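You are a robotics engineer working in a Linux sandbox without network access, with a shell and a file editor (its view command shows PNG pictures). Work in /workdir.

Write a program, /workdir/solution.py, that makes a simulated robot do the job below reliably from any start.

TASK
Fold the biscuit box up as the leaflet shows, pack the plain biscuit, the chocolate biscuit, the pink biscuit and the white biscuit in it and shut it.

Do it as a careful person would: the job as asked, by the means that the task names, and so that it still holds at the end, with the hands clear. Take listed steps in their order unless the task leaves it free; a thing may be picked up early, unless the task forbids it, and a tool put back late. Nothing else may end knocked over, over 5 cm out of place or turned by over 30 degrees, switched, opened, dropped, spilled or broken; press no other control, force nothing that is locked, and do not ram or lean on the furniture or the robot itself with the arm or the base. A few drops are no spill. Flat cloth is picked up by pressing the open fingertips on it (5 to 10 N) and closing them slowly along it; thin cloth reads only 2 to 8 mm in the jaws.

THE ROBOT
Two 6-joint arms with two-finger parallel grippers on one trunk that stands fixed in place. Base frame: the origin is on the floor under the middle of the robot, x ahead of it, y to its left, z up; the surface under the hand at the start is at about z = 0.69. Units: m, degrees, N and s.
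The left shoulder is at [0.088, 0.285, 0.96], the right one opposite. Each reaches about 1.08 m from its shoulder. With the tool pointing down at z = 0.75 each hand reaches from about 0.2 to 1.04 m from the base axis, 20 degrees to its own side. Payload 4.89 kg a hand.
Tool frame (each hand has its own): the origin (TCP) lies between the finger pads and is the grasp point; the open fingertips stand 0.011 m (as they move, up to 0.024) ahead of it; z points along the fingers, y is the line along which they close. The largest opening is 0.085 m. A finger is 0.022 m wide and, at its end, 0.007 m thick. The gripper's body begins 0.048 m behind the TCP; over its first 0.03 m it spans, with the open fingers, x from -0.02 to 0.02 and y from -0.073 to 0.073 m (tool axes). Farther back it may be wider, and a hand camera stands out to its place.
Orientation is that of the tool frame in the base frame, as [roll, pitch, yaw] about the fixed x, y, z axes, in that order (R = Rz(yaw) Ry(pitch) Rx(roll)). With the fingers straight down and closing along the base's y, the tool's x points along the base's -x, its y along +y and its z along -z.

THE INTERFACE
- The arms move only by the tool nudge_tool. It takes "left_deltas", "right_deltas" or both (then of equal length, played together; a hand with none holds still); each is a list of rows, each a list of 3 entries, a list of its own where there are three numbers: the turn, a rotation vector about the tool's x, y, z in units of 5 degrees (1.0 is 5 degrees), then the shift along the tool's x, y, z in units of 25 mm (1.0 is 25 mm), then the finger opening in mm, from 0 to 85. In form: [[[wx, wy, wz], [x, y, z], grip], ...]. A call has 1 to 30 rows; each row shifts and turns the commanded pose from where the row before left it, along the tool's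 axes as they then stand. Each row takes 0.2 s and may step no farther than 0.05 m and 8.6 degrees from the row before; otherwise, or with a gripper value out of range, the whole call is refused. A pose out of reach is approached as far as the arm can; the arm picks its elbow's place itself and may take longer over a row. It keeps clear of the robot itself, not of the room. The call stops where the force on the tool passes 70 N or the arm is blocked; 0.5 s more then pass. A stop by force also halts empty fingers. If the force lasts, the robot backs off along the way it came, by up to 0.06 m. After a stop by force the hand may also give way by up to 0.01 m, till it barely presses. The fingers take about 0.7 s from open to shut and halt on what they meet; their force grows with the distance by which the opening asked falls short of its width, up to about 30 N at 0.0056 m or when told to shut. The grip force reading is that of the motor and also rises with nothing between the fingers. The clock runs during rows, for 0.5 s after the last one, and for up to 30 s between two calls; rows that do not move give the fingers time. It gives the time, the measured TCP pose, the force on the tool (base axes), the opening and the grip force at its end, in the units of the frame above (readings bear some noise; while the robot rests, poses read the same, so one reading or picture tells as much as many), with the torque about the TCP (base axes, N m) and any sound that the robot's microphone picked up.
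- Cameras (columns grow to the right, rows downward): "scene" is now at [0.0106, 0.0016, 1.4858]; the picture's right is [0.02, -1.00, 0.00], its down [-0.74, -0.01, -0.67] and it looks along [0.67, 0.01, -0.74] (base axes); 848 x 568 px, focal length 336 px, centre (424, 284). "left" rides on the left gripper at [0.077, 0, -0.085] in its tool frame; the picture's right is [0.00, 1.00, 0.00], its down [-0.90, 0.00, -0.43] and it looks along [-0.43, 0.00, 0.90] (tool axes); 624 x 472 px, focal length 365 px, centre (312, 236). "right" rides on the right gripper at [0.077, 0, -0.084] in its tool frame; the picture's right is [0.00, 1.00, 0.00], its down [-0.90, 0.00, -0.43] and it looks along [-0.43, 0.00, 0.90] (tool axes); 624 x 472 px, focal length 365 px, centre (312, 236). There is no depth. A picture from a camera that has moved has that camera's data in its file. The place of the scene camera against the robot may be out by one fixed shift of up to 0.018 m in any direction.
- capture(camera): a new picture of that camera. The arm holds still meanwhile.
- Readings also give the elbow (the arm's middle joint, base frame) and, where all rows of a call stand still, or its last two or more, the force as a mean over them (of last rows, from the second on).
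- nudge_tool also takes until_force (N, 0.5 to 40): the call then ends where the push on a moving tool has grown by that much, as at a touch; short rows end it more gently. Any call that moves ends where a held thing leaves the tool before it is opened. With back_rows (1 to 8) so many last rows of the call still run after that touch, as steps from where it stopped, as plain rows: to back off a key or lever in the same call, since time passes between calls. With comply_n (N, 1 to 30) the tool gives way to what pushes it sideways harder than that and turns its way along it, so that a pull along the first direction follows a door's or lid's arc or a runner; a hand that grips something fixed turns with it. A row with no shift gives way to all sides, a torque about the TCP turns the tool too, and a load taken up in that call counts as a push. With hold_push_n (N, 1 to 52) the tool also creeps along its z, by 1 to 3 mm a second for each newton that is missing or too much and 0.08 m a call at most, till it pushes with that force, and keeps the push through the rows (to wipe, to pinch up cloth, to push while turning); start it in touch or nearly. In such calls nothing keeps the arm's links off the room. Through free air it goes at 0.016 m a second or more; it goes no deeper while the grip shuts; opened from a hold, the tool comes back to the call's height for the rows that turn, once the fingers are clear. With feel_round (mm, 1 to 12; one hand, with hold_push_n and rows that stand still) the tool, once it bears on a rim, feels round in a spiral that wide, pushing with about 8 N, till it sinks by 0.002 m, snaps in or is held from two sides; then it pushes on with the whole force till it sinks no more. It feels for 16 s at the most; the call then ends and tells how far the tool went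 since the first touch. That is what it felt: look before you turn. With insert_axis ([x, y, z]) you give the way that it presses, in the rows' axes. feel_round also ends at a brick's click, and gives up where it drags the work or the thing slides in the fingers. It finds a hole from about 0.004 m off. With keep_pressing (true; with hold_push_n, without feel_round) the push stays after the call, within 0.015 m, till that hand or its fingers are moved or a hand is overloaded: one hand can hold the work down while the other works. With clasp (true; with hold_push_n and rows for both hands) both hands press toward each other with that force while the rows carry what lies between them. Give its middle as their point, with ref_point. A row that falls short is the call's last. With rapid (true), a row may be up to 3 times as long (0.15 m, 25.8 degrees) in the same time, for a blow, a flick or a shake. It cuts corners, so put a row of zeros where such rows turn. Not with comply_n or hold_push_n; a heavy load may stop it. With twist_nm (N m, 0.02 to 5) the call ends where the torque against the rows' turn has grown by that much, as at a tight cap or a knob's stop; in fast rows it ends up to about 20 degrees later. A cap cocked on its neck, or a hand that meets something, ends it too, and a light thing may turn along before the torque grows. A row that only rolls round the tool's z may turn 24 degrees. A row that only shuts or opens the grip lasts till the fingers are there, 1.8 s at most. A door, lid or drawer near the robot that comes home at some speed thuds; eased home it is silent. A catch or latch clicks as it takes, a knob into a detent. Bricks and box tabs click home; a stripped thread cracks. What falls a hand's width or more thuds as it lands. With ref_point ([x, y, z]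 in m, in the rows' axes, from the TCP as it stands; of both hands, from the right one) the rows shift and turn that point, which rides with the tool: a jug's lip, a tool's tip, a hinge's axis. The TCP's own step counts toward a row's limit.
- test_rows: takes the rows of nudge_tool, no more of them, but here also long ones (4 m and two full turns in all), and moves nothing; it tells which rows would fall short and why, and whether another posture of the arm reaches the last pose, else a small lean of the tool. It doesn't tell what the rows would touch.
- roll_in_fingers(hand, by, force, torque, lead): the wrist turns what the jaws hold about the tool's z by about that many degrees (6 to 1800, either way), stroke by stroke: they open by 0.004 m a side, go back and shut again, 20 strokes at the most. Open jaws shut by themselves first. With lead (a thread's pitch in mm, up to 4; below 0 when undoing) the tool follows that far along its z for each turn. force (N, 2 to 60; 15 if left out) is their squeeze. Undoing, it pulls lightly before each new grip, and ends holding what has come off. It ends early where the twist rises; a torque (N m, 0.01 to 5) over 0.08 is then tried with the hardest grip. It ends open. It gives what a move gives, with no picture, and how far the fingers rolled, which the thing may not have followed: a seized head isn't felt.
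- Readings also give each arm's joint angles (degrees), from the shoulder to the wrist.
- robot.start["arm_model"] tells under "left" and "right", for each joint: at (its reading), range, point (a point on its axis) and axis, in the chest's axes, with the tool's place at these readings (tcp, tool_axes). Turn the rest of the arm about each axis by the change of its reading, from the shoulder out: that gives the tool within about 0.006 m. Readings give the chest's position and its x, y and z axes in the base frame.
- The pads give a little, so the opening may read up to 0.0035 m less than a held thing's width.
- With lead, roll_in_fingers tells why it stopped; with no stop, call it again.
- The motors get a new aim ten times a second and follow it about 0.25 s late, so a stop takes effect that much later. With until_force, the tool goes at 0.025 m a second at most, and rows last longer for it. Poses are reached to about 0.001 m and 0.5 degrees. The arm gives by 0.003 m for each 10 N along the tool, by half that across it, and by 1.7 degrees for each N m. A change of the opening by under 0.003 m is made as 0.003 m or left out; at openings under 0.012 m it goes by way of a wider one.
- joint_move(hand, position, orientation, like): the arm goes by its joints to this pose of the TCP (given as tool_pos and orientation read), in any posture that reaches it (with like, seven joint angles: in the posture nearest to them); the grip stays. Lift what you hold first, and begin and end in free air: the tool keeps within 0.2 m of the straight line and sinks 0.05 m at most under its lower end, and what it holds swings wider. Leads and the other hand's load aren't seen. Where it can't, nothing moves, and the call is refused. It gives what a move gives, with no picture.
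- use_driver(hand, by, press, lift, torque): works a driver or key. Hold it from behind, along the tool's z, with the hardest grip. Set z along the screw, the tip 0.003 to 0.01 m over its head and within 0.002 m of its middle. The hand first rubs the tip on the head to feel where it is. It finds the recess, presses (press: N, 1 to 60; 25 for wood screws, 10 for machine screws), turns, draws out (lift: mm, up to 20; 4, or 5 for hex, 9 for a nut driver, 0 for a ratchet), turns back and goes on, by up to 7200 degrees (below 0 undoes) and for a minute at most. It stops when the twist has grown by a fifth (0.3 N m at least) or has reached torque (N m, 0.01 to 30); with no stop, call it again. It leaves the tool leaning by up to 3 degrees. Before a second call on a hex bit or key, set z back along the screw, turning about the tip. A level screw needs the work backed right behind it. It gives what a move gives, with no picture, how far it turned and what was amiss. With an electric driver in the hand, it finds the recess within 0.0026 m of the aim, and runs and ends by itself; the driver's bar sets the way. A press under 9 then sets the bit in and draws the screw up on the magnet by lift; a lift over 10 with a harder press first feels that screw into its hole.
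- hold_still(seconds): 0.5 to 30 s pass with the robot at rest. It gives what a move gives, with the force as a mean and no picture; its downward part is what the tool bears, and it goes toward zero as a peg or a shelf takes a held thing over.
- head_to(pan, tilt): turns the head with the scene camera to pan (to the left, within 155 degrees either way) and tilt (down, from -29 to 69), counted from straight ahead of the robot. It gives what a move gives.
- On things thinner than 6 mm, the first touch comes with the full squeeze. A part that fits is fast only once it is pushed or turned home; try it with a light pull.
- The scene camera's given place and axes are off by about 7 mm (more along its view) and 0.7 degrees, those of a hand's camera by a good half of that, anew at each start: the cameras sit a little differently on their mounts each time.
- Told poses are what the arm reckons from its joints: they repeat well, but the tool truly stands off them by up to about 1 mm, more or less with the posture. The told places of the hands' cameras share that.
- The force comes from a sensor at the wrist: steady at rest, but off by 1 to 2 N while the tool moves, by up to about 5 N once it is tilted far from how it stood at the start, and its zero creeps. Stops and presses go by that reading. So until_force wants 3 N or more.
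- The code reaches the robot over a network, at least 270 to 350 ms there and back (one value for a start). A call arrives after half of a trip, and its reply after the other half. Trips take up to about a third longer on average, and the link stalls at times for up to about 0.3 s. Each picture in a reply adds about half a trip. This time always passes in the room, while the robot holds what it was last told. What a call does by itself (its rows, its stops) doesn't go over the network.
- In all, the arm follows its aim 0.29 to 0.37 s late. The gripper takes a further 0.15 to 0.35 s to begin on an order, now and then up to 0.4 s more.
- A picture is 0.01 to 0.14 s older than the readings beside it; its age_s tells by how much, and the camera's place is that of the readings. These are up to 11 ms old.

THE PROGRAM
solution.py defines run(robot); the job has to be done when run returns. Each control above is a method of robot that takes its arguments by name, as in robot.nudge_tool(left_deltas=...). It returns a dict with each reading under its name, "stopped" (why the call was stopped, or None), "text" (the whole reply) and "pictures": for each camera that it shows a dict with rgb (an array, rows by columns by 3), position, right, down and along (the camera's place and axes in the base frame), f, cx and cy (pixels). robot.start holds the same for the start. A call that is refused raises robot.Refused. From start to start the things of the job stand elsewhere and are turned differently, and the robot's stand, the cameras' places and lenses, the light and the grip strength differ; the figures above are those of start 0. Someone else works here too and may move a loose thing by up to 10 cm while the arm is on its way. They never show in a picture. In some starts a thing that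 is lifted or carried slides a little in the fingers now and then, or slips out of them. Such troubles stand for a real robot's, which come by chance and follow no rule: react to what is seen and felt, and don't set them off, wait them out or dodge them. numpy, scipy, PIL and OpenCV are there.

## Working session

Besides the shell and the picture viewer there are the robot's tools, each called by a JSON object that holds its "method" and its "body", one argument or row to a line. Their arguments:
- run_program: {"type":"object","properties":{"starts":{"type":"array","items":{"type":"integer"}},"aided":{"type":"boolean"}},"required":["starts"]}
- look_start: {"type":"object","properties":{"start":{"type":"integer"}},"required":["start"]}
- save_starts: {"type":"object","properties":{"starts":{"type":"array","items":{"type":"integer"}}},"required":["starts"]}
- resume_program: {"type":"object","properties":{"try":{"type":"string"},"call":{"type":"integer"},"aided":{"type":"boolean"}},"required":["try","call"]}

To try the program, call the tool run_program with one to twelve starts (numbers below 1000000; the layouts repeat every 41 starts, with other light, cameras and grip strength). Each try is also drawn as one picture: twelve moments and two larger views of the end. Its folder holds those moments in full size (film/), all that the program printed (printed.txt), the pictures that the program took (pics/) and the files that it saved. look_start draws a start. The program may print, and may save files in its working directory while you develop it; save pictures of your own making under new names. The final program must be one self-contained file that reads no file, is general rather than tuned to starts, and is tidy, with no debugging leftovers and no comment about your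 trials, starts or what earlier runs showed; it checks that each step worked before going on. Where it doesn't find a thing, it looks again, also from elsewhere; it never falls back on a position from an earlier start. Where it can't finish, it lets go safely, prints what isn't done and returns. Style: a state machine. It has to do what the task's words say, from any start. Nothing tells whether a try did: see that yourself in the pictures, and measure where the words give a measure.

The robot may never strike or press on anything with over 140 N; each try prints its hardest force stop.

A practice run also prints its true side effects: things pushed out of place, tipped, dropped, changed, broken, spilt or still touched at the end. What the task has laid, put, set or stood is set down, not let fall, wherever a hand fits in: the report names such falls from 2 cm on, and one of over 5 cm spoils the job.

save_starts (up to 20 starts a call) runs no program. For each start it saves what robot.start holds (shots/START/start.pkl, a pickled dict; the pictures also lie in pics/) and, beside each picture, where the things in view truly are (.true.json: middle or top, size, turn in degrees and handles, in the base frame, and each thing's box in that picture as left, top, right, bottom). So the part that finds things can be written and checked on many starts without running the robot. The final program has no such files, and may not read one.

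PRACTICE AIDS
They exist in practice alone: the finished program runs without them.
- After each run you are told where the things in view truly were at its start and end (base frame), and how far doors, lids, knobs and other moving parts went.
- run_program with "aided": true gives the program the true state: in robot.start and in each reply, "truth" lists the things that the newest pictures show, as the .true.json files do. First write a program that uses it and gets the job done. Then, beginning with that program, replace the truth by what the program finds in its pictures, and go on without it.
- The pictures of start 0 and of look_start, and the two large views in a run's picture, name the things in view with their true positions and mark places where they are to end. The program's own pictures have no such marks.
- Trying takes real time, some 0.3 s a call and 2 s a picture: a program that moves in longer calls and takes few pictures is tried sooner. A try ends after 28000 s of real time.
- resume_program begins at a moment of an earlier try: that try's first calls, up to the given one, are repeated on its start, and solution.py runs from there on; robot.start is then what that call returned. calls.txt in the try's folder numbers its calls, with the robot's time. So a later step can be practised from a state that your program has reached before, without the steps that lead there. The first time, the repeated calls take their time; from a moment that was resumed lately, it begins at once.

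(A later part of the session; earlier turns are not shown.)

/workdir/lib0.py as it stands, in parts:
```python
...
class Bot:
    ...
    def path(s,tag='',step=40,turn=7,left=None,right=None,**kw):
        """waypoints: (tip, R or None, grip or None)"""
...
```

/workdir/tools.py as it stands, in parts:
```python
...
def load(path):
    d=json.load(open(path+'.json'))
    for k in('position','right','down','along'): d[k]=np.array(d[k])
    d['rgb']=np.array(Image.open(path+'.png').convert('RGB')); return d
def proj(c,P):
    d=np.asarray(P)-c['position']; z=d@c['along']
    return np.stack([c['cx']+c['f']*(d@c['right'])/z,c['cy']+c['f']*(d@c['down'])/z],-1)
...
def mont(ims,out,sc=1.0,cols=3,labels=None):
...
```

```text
truly, at the start (base frame, m): biscuit box middle [0.663, -0.212, 0.691], turned -119.0 degrees; plain biscuit middle [0.824, -0.002, 0.708], turned 6.0 degrees; biscuit box inside top [0.665, -0.212, 0.693], turned -119.0 degrees; chocolate biscuit middle [0.812, 0.082, 0.708], turned 56.0 degrees; pink biscuit middle [0.731, -0.011, 0.708], turned 106.0 degrees; white biscuit middle [0.72, 0.073, 0.708], turned 156.0 degrees; biscuit box right side middle [0.609, -0.31, 0.691], turned to 0.0 degrees (shut 90.0, open 0.0); biscuit box right front ear middle [0.519, -0.26, 0.691], turned to -0.0 degrees (shut 90.0, open 0.0); biscuit box right back ear middle [0.698, -0.359, 0.691], turned to 0.0 degrees (shut 90.0, open 0.0); biscuit box front wall middle [0.574, -0.162, 0.691], turned to -0.0 degrees (shut 90.0, open 0.0); biscuit box back wall middle [0.753, -0.261, 0.691], turned to -0.0 degrees (shut 90.0, open 0.0); biscuit box wall top middle [0.548, -0.148, 0.691], turned to -0.0 degrees (shut 90.0, open 0.0); biscuit box inner wall middle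 [0.523, -0.134, 0.691], turned to -0.0 degrees (shut 90.0, open 0.0); biscuit box right lid wing middle [0.791, -0.398, 0.691], turned to 0.0 degrees (shut 90.0, open 0.0); biscuit tray middle [0.772, 0.036, 0.694], turned 96.0 degrees; biscuit box left side middle [0.717, -0.113, 0.691], turned to -0.0 degrees (shut 90.0, open 0.0)
truly, at the end (base frame, m): biscuit box middle [0.631, -0.188, 0.691], turned 175.0 degrees; plain biscuit middle [0.664, -0.223, 0.707], turned -6.0 degrees; biscuit box inside top [0.631, -0.19, 0.693], turned 175.0 degrees; chocolate biscuit middle [0.597, -0.157, 0.707], turned 44.0 degrees; pink biscuit middle [0.593, -0.217, 0.707], turned 94.0 degrees; white biscuit middle [0.667, -0.163, 0.707], turned 144.0 degrees; biscuit box right back ear middle [0.566, -0.256, 0.717], turned to 89.4 degrees (shut 90.0, open 0.0); biscuit box back wall middle [0.624, -0.266, 0.717], turned to 87.4 degrees (shut 90.0, open 0.0); biscuit box right lid wing middle [0.549, -0.184, 0.725], turned to 91.2 degrees (shut 90.0, open 0.0); biscuit box right side middle [0.544, -0.18, 0.717], turned to 89.2 degrees (shut 90.0, open 0.0); biscuit box lid middle [0.63, -0.195, 0.744], turned to 91.3 degrees (shut 90.0, open 0.0); biscuit box left back ear middle [0.682, -0.267, 0.717], turned to 89.4 degrees (shut 90.0, open 0.0); biscuit box left lid wing middle [0.711, -0.2, 0.725], turned to 92.5 degrees (shut 90.0, open 0.0); biscuit box right front ear middle [0.58, -0.11, 0.717], turned to 89.6 degrees (shut 90.0, open 0.0); biscuit box wall top middle [0.638, -0.115, 0.743], turned to 89.1 degrees (shut 90.0, open 0.0); biscuit box left side middle [0.717, -0.196, 0.717], turned to 89.6 degrees (shut 90.0, open 0.0)
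truly, parts that move: biscuit box right side turns from 90 (shut) to 0 (open) degrees: 0 at the start, 0 to 137.9 on the way, 89.2 at the end; biscuit box right front ear turns from 90 (shut) to 0 (open) degrees: -0 at the start, -6.9 to 147.4 on the way, 89.6 at the end; biscuit box right back ear turns from 90 (shut) to 0 (open) degrees: 0 at the start, -6.9 to 149 on the way, 89.4 at the end; biscuit box front wall turns from 90 (shut) to 0 (open) degrees: -0 at the start, -0 to 90.5 on the way, 89.4 at the end; biscuit box back wall turns from 90 (shut) to 0 (open) degrees: -0 at the start, -0 to 90.5 on the way, 87.4 at the end; biscuit box wall top turns from 90 (shut) to 0 (open) degrees: -0 at the start, -0 to 97.7 on the way, 89.1 at the end; biscuit box inner wall turns from 90 (shut) to 0 (open) degrees: -0 at the start, -0 to 108.9 on the way, 90.1 at the end; biscuit box right lid wing turns from 90 (shut) to 0 (open) degrees: 0 at the start, 0 to 152.7 on the way, 91.2 at the end
The biscuits are packed and the box is shut.

start 215: the program ran to its end; ended at 1230 s after 474 calls; force stops 0; side effects: none; picture: runs/063_start215/film.png
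truly, at the start (base frame, m): biscuit box middle [0.69, -0.194, 0.691], turned -92.0 degrees; plain biscuit middle [0.752, 0.027, 0.708], turned 14.0 degrees; biscuit box inside top [0.691, -0.194, 0.693], turned -92.0 degrees; chocolate biscuit middle [0.729, 0.109, 0.708], turned 64.0 degrees; pink biscuit middle [0.662, 0.005, 0.708], turned 114.0 degrees; white biscuit middle [0.639, 0.087, 0.708], turned 164.0 degrees; biscuit tray middle [0.696, 0.057, 0.694], turned 104.0 degrees; biscuit box right side middle [0.685, -0.306, 0.691], turned to -0.0 degrees (shut 90.0, open 0.0); biscuit box right back ear middle [0.787, -0.309, 0.691], turned to 0.0 degrees (shut 90.0, open 0.0); biscuit box right front ear middle [0.583, -0.302, 0.691], turned to -0.0 degrees (shut 90.0, open 0.0); box leaflet middle [0.938, 0.153, 0.823], turned -87.0 degrees; biscuit box back wall middle [0.792, -0.198, 0.691], turned to -0.0 degrees (shut 90.0, open 0.0); biscuit box left front ear middle [0.592, -0.078, 0.691], turned to -0.0 degrees (shut 90.0, open 0.0); biscuit box right lid wing middle [0.888, -0.303, 0.691], turned to 0.0 degrees (shut 90.0, open 0.0); biscuit box front wall middle [0.587, -0.19, 0.691], turned to -0.0 degrees (shut 90.0, open 0.0); biscuit box left side middle [0.694, -0.081, 0.691], turned to -0.0 degrees (shut 90.0, open 0.0)
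truly, at the end (base frame, m): biscuit box middle [0.623, -0.182, 0.691], turned -180.0 degrees; plain biscuit middle [0.661, -0.213, 0.707], turned 8.0 degrees; biscuit box inside top [0.623, -0.184, 0.693], turned -180.0 degrees; chocolate biscuit middle [0.589, -0.154, 0.707], turned 58.0 degrees; pink biscuit middle [0.589, -0.214, 0.707], turned 108.0 degrees; white biscuit middle [0.66, -0.153, 0.707], turned 158.0 degrees; biscuit box right back ear middle [0.566, -0.256, 0.717], turned to 89.5 degrees (shut 90.0, open 0.0); biscuit box back wall middle [0.624, -0.26, 0.717], turned to 87.4 degrees (shut 90.0, open 0.0); biscuit box right lid wing middle [0.542, -0.186, 0.725], turned to 90.5 degrees (shut 90.0, open 0.0); biscuit box right side middle [0.537, -0.183, 0.717], turned to 89.1 degrees (shut 90.0, open 0.0); biscuit box lid middle [0.624, -0.189, 0.744], turned to 91.3 degrees (shut 90.0, open 0.0); biscuit box left back ear middle [0.682, -0.255, 0.717], turned to 89.4 degrees (shut 90.0, open 0.0); biscuit box right front ear middle [0.565, -0.109, 0.717], turned to 89.6 degrees (shut 90.0, open 0.0); biscuit box left lid wing middle [0.705, -0.185, 0.725], turned to 92.7 degrees (shut 90.0, open 0.0); biscuit box wall top middle [0.623, -0.109, 0.743], turned to 87.4 degrees (shut 90.0, open 0.0); biscuit box lid flap middle [0.623, -0.117, 0.725], turned to 88.2 degrees (shut 90.0, open 0.0)
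truly, parts that move: biscuit box right side turns from 90 (shut) to 0 (open) degrees: -0 at the start, -0 to 136.5 on the way, 89.1 at the end; biscuit box right back ear turns from 90 (shut) to 0 (open) degrees: 0 at the start, -4 to 152.3 on the way, 89.5 at the end; biscuit box right front ear turns from 90 (shut) to 0 (open) degrees: -0 at the start, -4 to 149.5 on the way, 89.6 at the end; biscuit box back wall turns from 90 (shut) to 0 (open) degrees: -0 at the start, -0.4 to 89.4 on the way, 87.4 at the end; biscuit box left front ear turns from 90 (shut) to 0 (open) degrees: -0 at the start, -5.3 to 149.8 on the way, 89.6 at the end; biscuit box right lid wing turns from 90 (shut) to 0 (open) degrees: 0 at the start, 0 to 151.5 on the way, 90.5 at the end; biscuit box front wall turns from 90 (shut) to 0 (open) degrees: -0 at the start, -0 to 90.6 on the way, 89.4 at the end; biscuit box left side turns from 90 (shut) to 0 (open) degrees: -0 at the start, -0 to 137.1 on the way, 89.2 at the end
Setback while rolling the inner wall over into its slots: the tabs have not gone into their slots
The biscuits are packed and the box is shut.

start 218: the program ran to its end; ended at 1160 s after 441 calls; force stops 0; side effects: none; picture: runs/063_start218/film.png
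truly, at the start (base frame, m): biscuit box middle [0.712, -0.175, 0.691], turned -102.0 degrees; plain biscuit middle [0.781, 0.141, 0.708], turned 100.0 degrees; biscuit box inside top [0.714, -0.176, 0.693], turned -102.0 degrees; chocolate biscuit middle [0.698, 0.123, 0.708], turned 150.0 degrees; pink biscuit middle [0.797, 0.049, 0.708], turned -160.0 degrees; white biscuit middle [0.713, 0.032, 0.708], turned -110.0 degrees; biscuit box right side middle [0.689, -0.285, 0.691], turned to -0.0 degrees (shut 90.0, open 0.0); biscuit box right front ear middle [0.589, -0.263, 0.691], turned to -0.0 degrees (shut 90.0, open 0.0); biscuit box right back ear middle [0.788, -0.306, 0.691], turned to 0.0 degrees (shut 90.0, open 0.0); biscuit box front wall middle [0.612, -0.154, 0.691], turned to -0.0 degrees (shut 90.0, open 0.0); biscuit box back wall middle [0.812, -0.197, 0.691], turned to -0.0 degrees (shut 90.0, open 0.0); biscuit box wall top middle [0.584, -0.148, 0.691], turned to -0.0 degrees (shut 90.0, open 0.0); biscuit box inner wall middle [0.556, -0.142, 0.691], turned to -0.0 degrees (shut 90.0, open 0.0); biscuit box right lid wing middle [0.889, -0.317, 0.691], turned to 0.0 degrees (shut 90.0, open 0.0); biscuit box left side middle [0.736, -0.066, 0.691], turned to -0.0 degrees (shut 90.0, open 0.0); biscuit box lid middle [0.907, -0.217, 0.691], turned to 0.0 degrees (shut 90.0, open 0.0)
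truly, at the end (base frame, m): biscuit box middle [0.671, -0.155, 0.691], turned -180.0 degrees; plain biscuit middle [0.709, -0.186, 0.707], turned 94.0 degrees; biscuit box inside top [0.671, -0.157, 0.693], turned -180.0 degrees; chocolate biscuit middle [0.634, -0.128, 0.707], turned 144.0 degrees; pink biscuit middle [0.636, -0.188, 0.707], turned -167.0 degrees; white biscuit middle [0.707, -0.128, 0.707], turned -116.0 degrees; biscuit box right back ear middle [0.613, -0.229, 0.717], turned to 89.4 degrees (shut 90.0, open 0.0); biscuit box back wall middle [0.671, -0.233, 0.717], turned to 87.4 degrees (shut 90.0, open 0.0); biscuit box right lid wing middle [0.589, -0.159, 0.725], turned to 90.8 degrees (shut 90.0, open 0.0); biscuit box right side middle [0.584, -0.156, 0.717], turned to 89.1 degrees (shut 90.0, open 0.0); biscuit box lid middle [0.671, -0.163, 0.744], turned to 91.4 degrees (shut 90.0, open 0.0); biscuit box left back ear middle [0.729, -0.229, 0.717], turned to 89.4 degrees (shut 90.0, open 0.0); biscuit box right front ear middle [0.613, -0.082, 0.717], turned to 89.6 degrees (shut 90.0, open 0.0)
truly, parts that move: biscuit box right side turns from 90 (shut) to 0 (open) degrees: -0 at the start, -0 to 137.3 on the way, 89.1 at the end; biscuit box right front ear turns from 90 (shut) to 0 (open) degrees: -0 at the start, -5.6 to 147.4 on the way, 89.6 at the end; biscuit box right back ear turns from 90 (shut) to 0 (open) degrees: 0 at the start, -5.6 to 149.9 on the way, 89.4 at the end; biscuit box front wall turns from 90 (shut) to 0 (open) degrees: -0 at the start, -0 to 90.6 on the way, 89.4 at the end; biscuit box back wall turns from 90 (shut) to 0 (open) degrees: -0 at the start, -0.2 to 89.7 on the way, 87.4 at the end; biscuit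 box wall top turns from 90 (shut) to 0 (open) degrees: -0 at the start, -0 to 97.4 on the way, 87.7 at the end; biscuit box inner wall turns from 90 (shut) to 0 (open) degrees: -0 at the start, -0 to 107.8 on the way, 91.5 at the end; biscuit box right lid wing turns from 90 (shut) to 0 (open) degrees: 0 at the start, 0 to 152.1 on the way, 90.8 at the end
The biscuits are packed and the box is shut.

start 220: the program ran to its end; ended at 1143 s after 454 calls; force stops 0; side effects: none; picture: runs/063_start220/film.png
truly, at the start (base frame, m): biscuit box middle [0.719, -0.159, 0.691], turned -107.0 degrees; plain biscuit middle [0.746, 0.171, 0.708], turned 78.0 degrees; biscuit box inside top [0.721, -0.159, 0.693], turned -107.0 degrees; chocolate biscuit middle [0.663, 0.188, 0.708], turned 128.0 degrees; pink biscuit middle [0.725, 0.081, 0.708], turned 178.0 degrees; white biscuit middle [0.642, 0.097, 0.708], turned -132.0 degrees; biscuit box right front ear middle [0.589, -0.236, 0.691], turned to -0.0 degrees (shut 90.0, open 0.0); biscuit box right side middle [0.687, -0.266, 0.691], turned to -0.0 degrees (shut 90.0, open 0.0); biscuit tray middle [0.694, 0.135, 0.694], turned 168.0 degrees; biscuit box front wall middle [0.621, -0.129, 0.691], turned to -0.0 degrees (shut 90.0, open 0.0); biscuit box wall top middle [0.594, -0.12, 0.691], turned to -0.0 degrees (shut 90.0, open 0.0); biscuit box inner wall middle [0.567, -0.112, 0.691], turned to -0.0 degrees (shut 90.0, open 0.0); biscuit box right back ear middle [0.784, -0.295, 0.691], turned to 0.0 degrees (shut 90.0, open 0.0); biscuit box left front ear middle [0.654, -0.022, 0.691], turned to -0.0 degrees (shut 90.0, open 0.0); biscuit box back wall middle [0.817, -0.188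, 0.691], turned to -0.0 degrees (shut 90.0, open 0.0); box leaflet middle [0.989, 0.205, 0.823], turned -89.0 degrees
truly, at the end (base frame, m): biscuit box middle [0.622, -0.128, 0.691], turned 180.0 degrees; plain biscuit middle [0.66, -0.165, 0.707], turned 70.0 degrees; biscuit box inside top [0.622, -0.13, 0.693], turned 180.0 degrees; chocolate biscuit middle [0.586, -0.104, 0.707], turned 119.0 degrees; pink biscuit middle [0.587, -0.164, 0.707], turned 170.0 degrees; white biscuit middle [0.659, -0.105, 0.707], turned -140.0 degrees; biscuit box right back ear middle [0.563, -0.201, 0.717], turned to 89.4 degrees (shut 90.0, open 0.0); biscuit box back wall middle [0.621, -0.206, 0.717], turned to 87.4 degrees (shut 90.0, open 0.0); biscuit box right lid wing middle [0.54, -0.131, 0.725], turned to 91.3 degrees (shut 90.0, open 0.0); biscuit box right side middle [0.535, -0.128, 0.717], turned to 89.2 degrees (shut 90.0, open 0.0); biscuit box left back ear middle [0.68, -0.202, 0.717], turned to 89.4 degrees (shut 90.0, open 0.0); biscuit box lid middle [0.622, -0.136, 0.744], turned to 91.2 degrees (shut 90.0, open 0.0); biscuit box left lid wing middle [0.703, -0.132, 0.725], turned to 92.3 degrees (shut 90.0, open 0.0)
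truly, parts that move: biscuit box right front ear turns from 90 (shut) to 0 (open) degrees: -0 at the start, -3.7 to 149.1 on the way, 89.6 at the end; biscuit box right side turns from 90 (shut) to 0 (open) degrees: -0 at the start, -0 to 136.4 on the way, 89.2 at the end; biscuit box front wall turns from 90 (shut) to 0 (open) degrees: -0 at the start, -0 to 90.6 on the way, 89.4 at the end; biscuit box wall top turns from 90 (shut) to 0 (open) degrees: -0 at the start, -0 to 96.8 on the way, 87.7 at the end; biscuit box inner wall turns from 90 (shut) to 0 (open) degrees: -0 at the start, -0 to 109 on the way, 91.5 at the end; biscuit box right back ear turns from 90 (shut) to 0 (open) degrees: 0 at the start, -3.7 to 151.2 on the way, 89.4 at the end; biscuit box left front ear turns from 90 (shut) to 0 (open) degrees: -0 at the start, -4 to 151.2 on the way, 89.6 at the end; biscuit box back wall turns from 90 (shut) to 0 (open) degrees: -0 at the start, -0.2 to 89.3 on the way, 87.4 at the end
The biscuits are packed and the box is shut.

start 223: the program ran to its end; ended at 1151 s after 448 calls; force stops 0; side effects: none; picture: runs/063_start223/film.png
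truly, at the start (base frame, m): biscuit box middle [0.698, -0.065, 0.691], turned -105.0 degrees; plain biscuit middle [0.653, 0.166, 0.708], turned -106.0 degrees; biscuit box inside top [0.699, -0.066, 0.693], turned -105.0 degrees; chocolate biscuit middle [0.735, 0.144, 0.708], turned -56.0 degrees; pink biscuit middle [0.681, 0.255, 0.708], turned -6.0 degrees; white biscuit middle [0.763, 0.232, 0.708], turned 44.0 degrees; biscuit box right front ear middle [0.57, -0.148, 0.691], turned to -0.0 degrees (shut 90.0, open 0.0); biscuit tray middle [0.708, 0.199, 0.694], turned -16.0 degrees; biscuit box right side middle [0.669, -0.174, 0.691], turned to -0.0 degrees (shut 90.0, open 0.0); biscuit box wall top middle [0.571, -0.032, 0.691], turned to -0.0 degrees (shut 90.0, open 0.0); biscuit box inner wall middle [0.543, -0.025, 0.691], turned to -0.0 degrees (shut 90.0, open 0.0); biscuit box front wall middle [0.599, -0.04, 0.691], turned to -0.0 degrees (shut 90.0, open 0.0); biscuit box left front ear middle [0.627, 0.069, 0.691], turned to -0.0 degrees (shut 90.0, open 0.0); biscuit box left side middle [0.726, 0.043, 0.691], turned to -0.0 degrees (shut 90.0, open 0.0); biscuit box right back ear middle [0.768, -0.2, 0.691], turned to 0.0 degrees (shut 90.0, open 0.0); biscuit box back wall middle [0.797, -0.091, 0.691], turned to -0.0 degrees (shut 90.0, open 0.0)
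truly, at the end (base frame, m): biscuit box middle [0.626, -0.066, 0.691], turned -180.0 degrees; plain biscuit middle [0.663, -0.098, 0.707], turned -113.0 degrees; biscuit box inside top [0.626, -0.068, 0.693], turned -180.0 degrees; chocolate biscuit middle [0.59, -0.039, 0.707], turned -63.0 degrees; pink biscuit middle [0.592, -0.099, 0.707], turned -11.0 degrees; white biscuit middle [0.661, -0.038, 0.707], turned 38.0 degrees; biscuit box right back ear middle [0.568, -0.14, 0.717], turned to 89.4 degrees (shut 90.0, open 0.0); biscuit box back wall middle [0.627, -0.144, 0.717], turned to 87.5 degrees (shut 90.0, open 0.0); biscuit tray middle [0.708, 0.199, 0.694], turned -16.0 degrees; biscuit box right lid wing middle [0.544, -0.07, 0.724], turned to 90.6 degrees (shut 90.0, open 0.0); biscuit box left back ear middle [0.685, -0.139, 0.717], turned to 89.4 degrees (shut 90.0, open 0.0); biscuit box right side middle [0.539, -0.067, 0.717], turned to 89.2 degrees (shut 90.0, open 0.0); biscuit box lid middle [0.626, -0.073, 0.744], turned to 91.6 degrees (shut 90.0, open 0.0)
truly, parts that move: biscuit box right front ear turns from 90 (shut) to 0 (open) degrees: -0 at the start, -5.2 to 150.1 on the way, 89.6 at the end; biscuit box right side turns from 90 (shut) to 0 (open) degrees: -0 at the start, -0 to 137.1 on the way, 89.2 at the end; biscuit box wall top turns from 90 (shut) to 0 (open) degrees: -0 at the start, -0 to 96.8 on the way, 87.8 at the end; biscuit box inner wall turns from 90 (shut) to 0 (open) degrees: -0 at the start, -0 to 109.5 on the way, 91.4 at the end; biscuit box front wall turns from 90 (shut) to 0 (open) degrees: -0 at the start, -0 to 90.5 on the way, 89.4 at the end; biscuit box left front ear turns from 90 (shut) to 0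 (open) degrees: -0 at the start, -6.8 to 150.3 on the way, 89.6 at the end; biscuit box left side turns from 90 (shut) to 0 (open) degrees: -0 at the start, -0 to 137.9 on the way, 89.5 at the end; biscuit box right back ear turns from 90 (shut) to 0 (open) degrees: 0 at the start, -5.1 to 150.2 on the way, 89.4 at the end
The biscuits are packed and the box is shut.

start 226: the program ran to its end; ended at 1139 s after 439 calls; force stops 0; side effects: none; picture: runs/063_start226/film.png
truly, at the start (base frame, m): biscuit box middle [0.691, -0.08, 0.691], turned -118.0 degrees; plain biscuit middle [0.813, 0.228, 0.708], turned 52.0 degrees; biscuit box inside top [0.692, -0.08, 0.693], turned -118.0 degrees; chocolate biscuit middle [0.744, 0.279, 0.708], turned 102.0 degrees; pink biscuit middle [0.755, 0.155, 0.708], turned 152.0 degrees; white biscuit middle [0.686, 0.206, 0.708], turned -158.0 degrees; biscuit box right front ear middle [0.548, -0.131, 0.691], turned to -0.0 degrees (shut 90.0, open 0.0); biscuit box right side middle [0.639, -0.179, 0.691], turned to -0.0 degrees (shut 90.0, open 0.0); biscuit box front wall middle [0.6, -0.032, 0.691], turned to -0.0 degrees (shut 90.0, open 0.0); biscuit box wall top middle [0.574, -0.019, 0.691], turned to -0.0 degrees (shut 90.0, open 0.0); biscuit box inner wall middle [0.549, -0.006, 0.691], turned to -0.0 degrees (shut 90.0, open 0.0); biscuit box right back ear middle [0.729, -0.226, 0.691], turned to 0.0 degrees (shut 90.0, open 0.0); biscuit box left front ear middle [0.652, 0.067, 0.691], turned to -0.0 degrees (shut 90.0, open 0.0); biscuit box back wall middle [0.781, -0.127, 0.691], turned to -0.0 degrees (shut 90.0, open 0.0); biscuit box left side middle [0.743, 0.02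, 0.691], turned to -0.0 degrees (shut 90.0, open 0.0); biscuit tray middle [0.75, 0.218, 0.694], turned 142.0 degrees
truly, at the end (base frame, m): biscuit box middle [0.631, -0.065, 0.691], turned -180.0 degrees; plain biscuit middle [0.667, -0.097, 0.707], turned 46.0 degrees; biscuit box inside top [0.631, -0.066, 0.693], turned -180.0 degrees; chocolate biscuit middle [0.593, -0.038, 0.707], turned 95.0 degrees; pink biscuit middle [0.596, -0.099, 0.707], turned 145.0 degrees; white biscuit middle [0.667, -0.039, 0.707], turned -165.0 degrees; biscuit box right back ear middle [0.573, -0.138, 0.717], turned to 89.4 degrees (shut 90.0, open 0.0); biscuit box back wall middle [0.631, -0.142, 0.717], turned to 87.5 degrees (shut 90.0, open 0.0); biscuit box right lid wing middle [0.55, -0.068, 0.724], turned to 92.6 degrees (shut 90.0, open 0.0); biscuit box left back ear middle [0.689, -0.138, 0.717], turned to 89.4 degrees (shut 90.0, open 0.0); biscuit box right side middle [0.544, -0.065, 0.717], turned to 89.2 degrees (shut 90.0, open 0.0); biscuit tray middle [0.75, 0.218, 0.694], turned 142.0 degrees; biscuit box lid middle [0.631, -0.072, 0.743], turned to 91.8 degrees (shut 90.0, open 0.0)
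truly, parts that move: biscuit box right front ear turns from 90 (shut) to 0 (open) degrees: -0 at the start, -5.8 to 152.2 on the way, 89.6 at the end; biscuit box right side turns from 90 (shut) to 0 (open) degrees: -0 at the start, -0 to 137.4 on the way, 89.2 at the end; biscuit box front wall turns from 90 (shut) to 0 (open) degrees: -0 at the start, -0 to 90.6 on the way, 89.4 at the end; biscuit box wall top turns from 90 (shut) to 0 (open) degrees: -0 at the start, -0 to 97.7 on the way, 89.2 at the end; biscuit box inner wall turns from 90 (shut) to 0 (open) degrees: -0 at the start, -0 to 109.1 on the way, 90 at the end; biscuit box right back ear turns from 90 (shut) to 0 (open) degrees: 0 at the start, -5.8 to 148.7 on the way, 89.4 at the end; biscuit box left front ear turns from 90 (shut) to 0 (open) degrees: -0 at the start, -5.1 to 149.7 on the way, 89.6 at the end; biscuit box back wall turns from 90 (shut) to 0 (open) degrees: -0 at the start, -0.3 to 89.6 on the way, 87.5 at the end
The biscuits are packed and the box is shut.
```

```bash
cd /workdir && cp job.py w/job_063.py && cmp job.py solution.py && ls runs | grep 063 && ls runs/063_start215 runs/063_start215/film && cat tools.py && for d in runs/063_*; do echo $d; cat $d/printed.txt; done
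```

```text
063_start194
063_start198
063_start201
063_start205
063_start206
063_start211
063_start212
063_start215
063_start218
063_start220
063_start223
063_start226
runs/063_start215:
calls.txt
film
film.png
pics
printed.txt
solution.py

runs/063_start215/film:
00_0s.png
01_38s.png
02_74s.png
03_142s.png
04_212s.png
05_301s.png
06_419s.png
07_587s.png
08_764s.png
09_952s.png
10_1113s.png
11_1230s.png
import numpy as np, json, cv2, glob, os
from PIL import Image, ImageDraw
def load(path):
    d=json.load(open(path+'.json'))
    for k in('position','right','down','along'): d[k]=np.array(d[k])
    d['rgb']=np.array(Image.open(path+'.png').convert('RGB')); return d
def proj(c,P):
    d=np.asarray(P)-c['position']; z=d@c['along']
    return np.stack([c['cx']+c['f']*(d@c['right'])/z,c['cy']+c['f']*(d@c['down'])/z],-1)
def ortho(c,o,yaw,ur,vr,z,res):
    u=np.arange(ur[1],ur[0],-res); v=np.arange(vr[1],vr[0],-res)
    U,V=np.meshgrid(u,v,indexing='ij'); a=np.radians(yaw)
    P=np.stack([o[0]+U*np.cos(a)-V*np.sin(a),o[1]+U*np.sin(a)+V*np.cos(a),np.full_like(U,z)],-1)
    q=(proj(c,P)-0.5).astype(np.float32)
    return cv2.remap(c['rgb'],q[...,0],q[...,1],cv2.INTER_CUBIC)
def mont(ims,out,sc=1.0,cols=3,labels=None):
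    ims=[Image.fromarray(i) if isinstance(i,np.ndarray) else i for i in ims]
    w,h=int(max(i.width for i in ims)*sc),int(max(i.height for i in ims)*sc)
    cols=min(cols,len(ims))
    M=Image.new('RGB',(cols*w,((len(ims)+cols-1)//cols)*h))
    for i,im in enumerate(ims):
        im=im.resize((int(im.width*sc),int(im.height*sc)),Image.LANCZOS)
        if labels: ImageDraw.Draw(im).text((3,3),labels[i],fill=(255,0,0))
        M.paste(im,((i%cols)*w,(i//cols)*h))
    M.save(out)
def lastrun(): return sorted(glob.glob('/workdir/runs/*'),key=os.path.getmtime)[-1]
runs/063_start194
The biscuits are packed and the box is shut.
runs/063_start198
The biscuits are packed and the box is shut.
runs/063_start201
The biscuits are packed and the box is shut.
runs/063_start205
The biscuits are packed and the box is shut.
runs/063_start206
The biscuits are packed and the box is shut.
runs/063_start211
The biscuits are packed and the box is shut.
runs/063_start212
The biscuits are packed and the box is shut.
runs/063_start215
Setback while rolling the inner wall over into its slots: the tabs have not gone into their slots
The biscuits are packed and the box is shut.
runs/063_start218
The biscuits are packed and the box is shut.
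runs/063_start220
The biscuits are packed and the box is shut.
runs/063_start223
The biscuits are packed and the box is shut.
runs/063_start226
The biscuits are packed and the box is shut.
```

View /workdir/runs/063_start215/film.png

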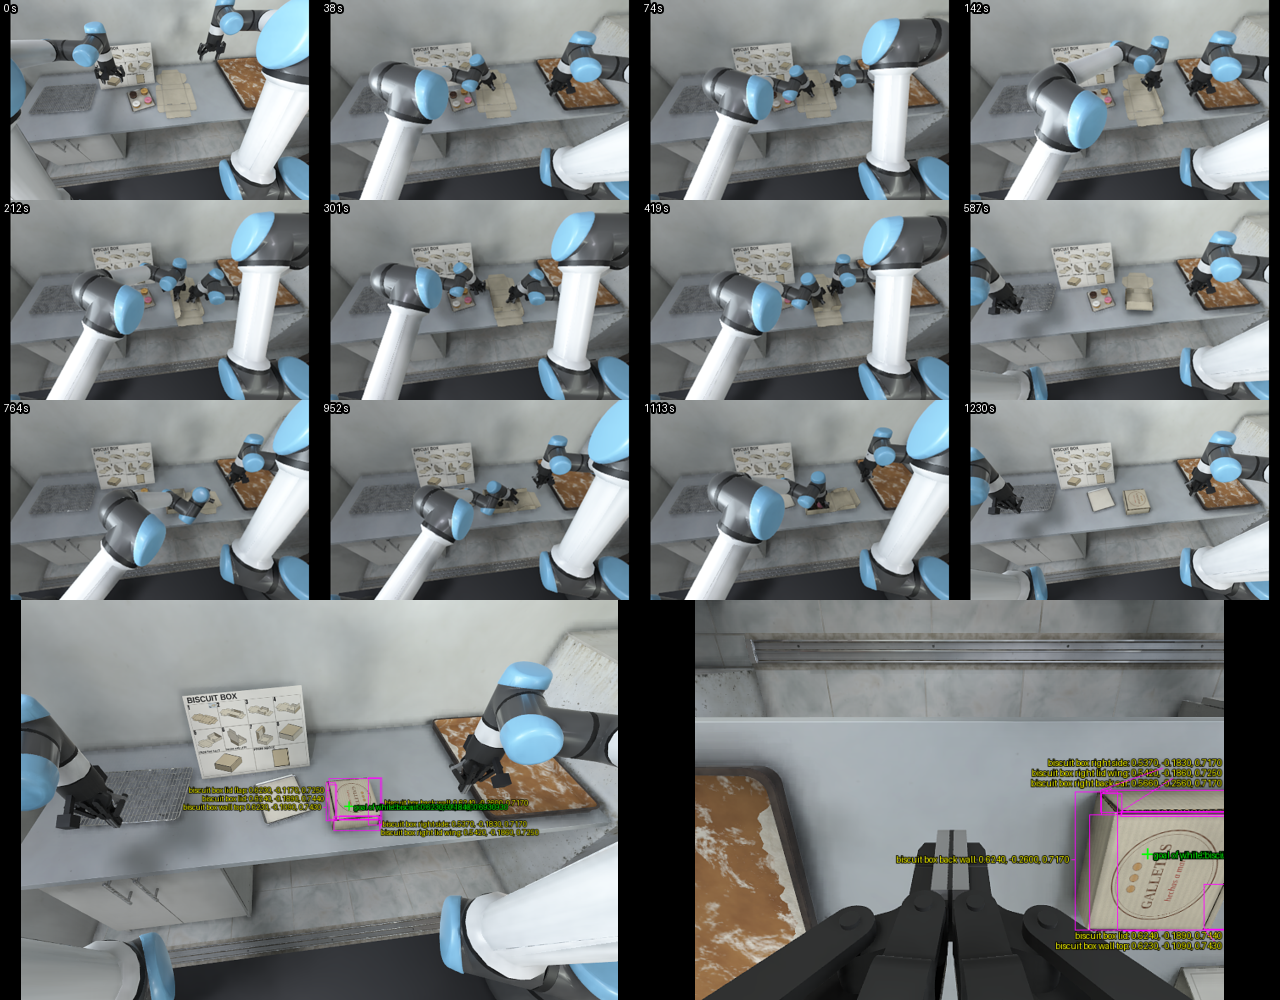

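```bash
cd /workdir && head -c 600 runs/063_start215/calls.txt; echo; grep -n -i "click\|heard\|thud" runs/063_start215/calls.txt | head; awk '{print}' runs/063_start215/calls.txt | sed -n 175,235p | cut -c1-200; ls runs/063_start215/pics | tr '\n' ' '
```

```text
1 2.9 s nudge_tool
2 6.1 s nudge_tool
3 6.4 s capture
4 11.5 s nudge_tool
5 11.8 s capture
6 16.2 s nudge_tool
7 16.5 s capture
8 23.2 s nudge_tool
9 23.6 s capture
10 29.1 s nudge_tool
11 29.4 s capture
12 32.9 s nudge_tool
13 38.1 s nudge_tool
14 39.3 s nudge_tool
15 42.7 s nudge_tool
16 44.9 s nudge_tool
17 47.0 s nudge_tool
18 52.0 s nudge_tool
19 53.2 s nudge_tool
20 53.5 s capture
21 55.5 s nudge_tool
22 57.5 s nudge_tool
23 59.5 s nudge_tool
24 61.2 s nudge_tool
25 63.0 s nudge_tool
26 64.6 s nudge_tool
27 65.8 s nudge_tool
28 67.6 s nudge_tool
29 69.2 s nudge_tool
30 70.8 s nudge_tool

175 510.4 s nudge_tool
176 516.4 s nudge_tool
177 519.8 s nudge_tool
178 522.8 s nudge_tool
179 526.6 s nudge_tool
180 528.2 s nudge_tool
181 531.1 s nudge_tool
182 532.7 s nudge_tool
183 535.1 s nudge_tool
184 536.9 s nudge_tool
185 539.4 s nudge_tool
186 540.8 s nudge_tool
187 544.5 s nudge_tool
188 546.8 s nudge_tool
189 548.5 s nudge_tool
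190 550.3 s nudge_tool
191 552.5 s nudge_tool
192 554.7 s nudge_tool
193 556.5 s nudge_tool
194 558.1 s nudge_tool
195 559.6 s nudge_tool
196 563.6 s nudge_tool
197 565.0 s nudge_tool
198 567.2 s nudge_tool
199 570.1 s nudge_tool
200 577.1 s nudge_tool
201 578.3 s nudge_tool
202 581.3 s nudge_tool
203 582.5 s nudge_tool
204 582.8 s capture
205 587.0 s nudge_tool
206 594.0 s nudge_tool
207 595.2 s nudge_tool
208 598.4 s nudge_tool
209 601.1 s nudge_tool
210 604.9 s nudge_tool
211 605.2 s capture
212 608.5 s nudge_tool
213 610.6 s nudge_tool
214 613.6 s nudge_tool
215 617.4 s nudge_tool
216 619.0 s nudge_tool
217 620.8 s nudge_tool
218 622.4 s nudge_tool
219 624.2 s nudge_tool
220 626.0 s nudge_tool
221 628.1 s nudge_tool
222 630.2 s nudge_tool
223 634.0 s nudge_tool
224 637.0 s nudge_tool
225 638.8 s nudge_tool
226 640.6 s nudge_tool
227 642.8 s nudge_tool
228 645.0 s nudge_tool
229 646.6 s nudge_tool
230 648.1 s nudge_tool
231 649.5 s nudge_tool
232 651.9 s nudge_tool
233 653.9 s nudge_tool
234 657.7 s nudge_tool
235 664.3 s nudge_tool
000_left.json 000_left.png 000_right.json 000_right.png 000_scene.json 000_scene.png 004_scene.json 004_scene.png 007_right.json 007_right.png 009_right.json 009_right.png 012_right.json 012_right.png 015_right.json 015_right.png 027_right.json 027_right.png 060_right.json 060_right.png 071_right.json 071_right.png 076_left.json 076_left.png 079_left.json 079_left.png 082_left.json 082_left.png 086_right.json 086_right.png 093_left.json 093_left.png 121_right.json 121_right.png 129_left.json 129_left.png 153_right.json 153_right.png 162_right.json 162_right.png 185_right.json 185_right.png 188_right.json 188_right.png 197_right.json 197_right.png 205_right.json 205_right.png 246_right.json 246_right.png 254_right.json 254_right.png 281_left.json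 281_left.png 291_left.json 291_left.png 296_right.json 296_right.png 302_right.json 302_right.png 316_right.json 316_right.png 324_right.json 324_right.png 351_right.json 351_right.png 360_right.json 360_right.png 387_right.json 387_right.png 396_right.json 396_right.png 421_right.json 421_right.png 424_left.json 424_left.png 426_left.json 426_left.png 429_left.json 429_left.png 436_right.json 436_right.png 441_left.json 441_left.png 444_left.json 444_left.png 448_left.json 448_left.png 455_right.json 455_right.png 460_left.json 460_left.png 463_left.json 463_left.png 466_left.json 466_left.png 474_right.json 474_right.png 480_left.json 480_left.png 482_left.json 482_left.png 485_left.json 485_left.png 492_right.json 492_right.png 497_left.json 497_left.png 500_left.json 500_left.png 505_right.json 505_right.png 530_scene.json 530_scene.png 
```

```bash
cd /workdir && cat > w/ends.py <<'EOF'
import sys,glob,re
sys.path.insert(0,'/workdir')
from tools import *
run=sys.argv[1]
ims=[];labs=[]
for d in sorted(glob.glob(f'/workdir/runs/{run}_start*')):
    T=d.split('start')[-1]
    sc=sorted(glob.glob(d+'/pics/*scene.png'))[-1]
    c=load(sc[:-4])
    p=proj(c,np.array([0.64,-0.06,0.72]))
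    x,y=int(p[0]),int(p[1])
    ims.append(Image.fromarray(c['rgb'][y-60:y+50,x-90:x+100]).resize((380,220),Image.LANCZOS)); labs.append(T)
mont(ims,'/workdir/w/ends.png',1.0,4,labs)
EOF
python3 w/ends.py 063
```

```text
(no output)
```

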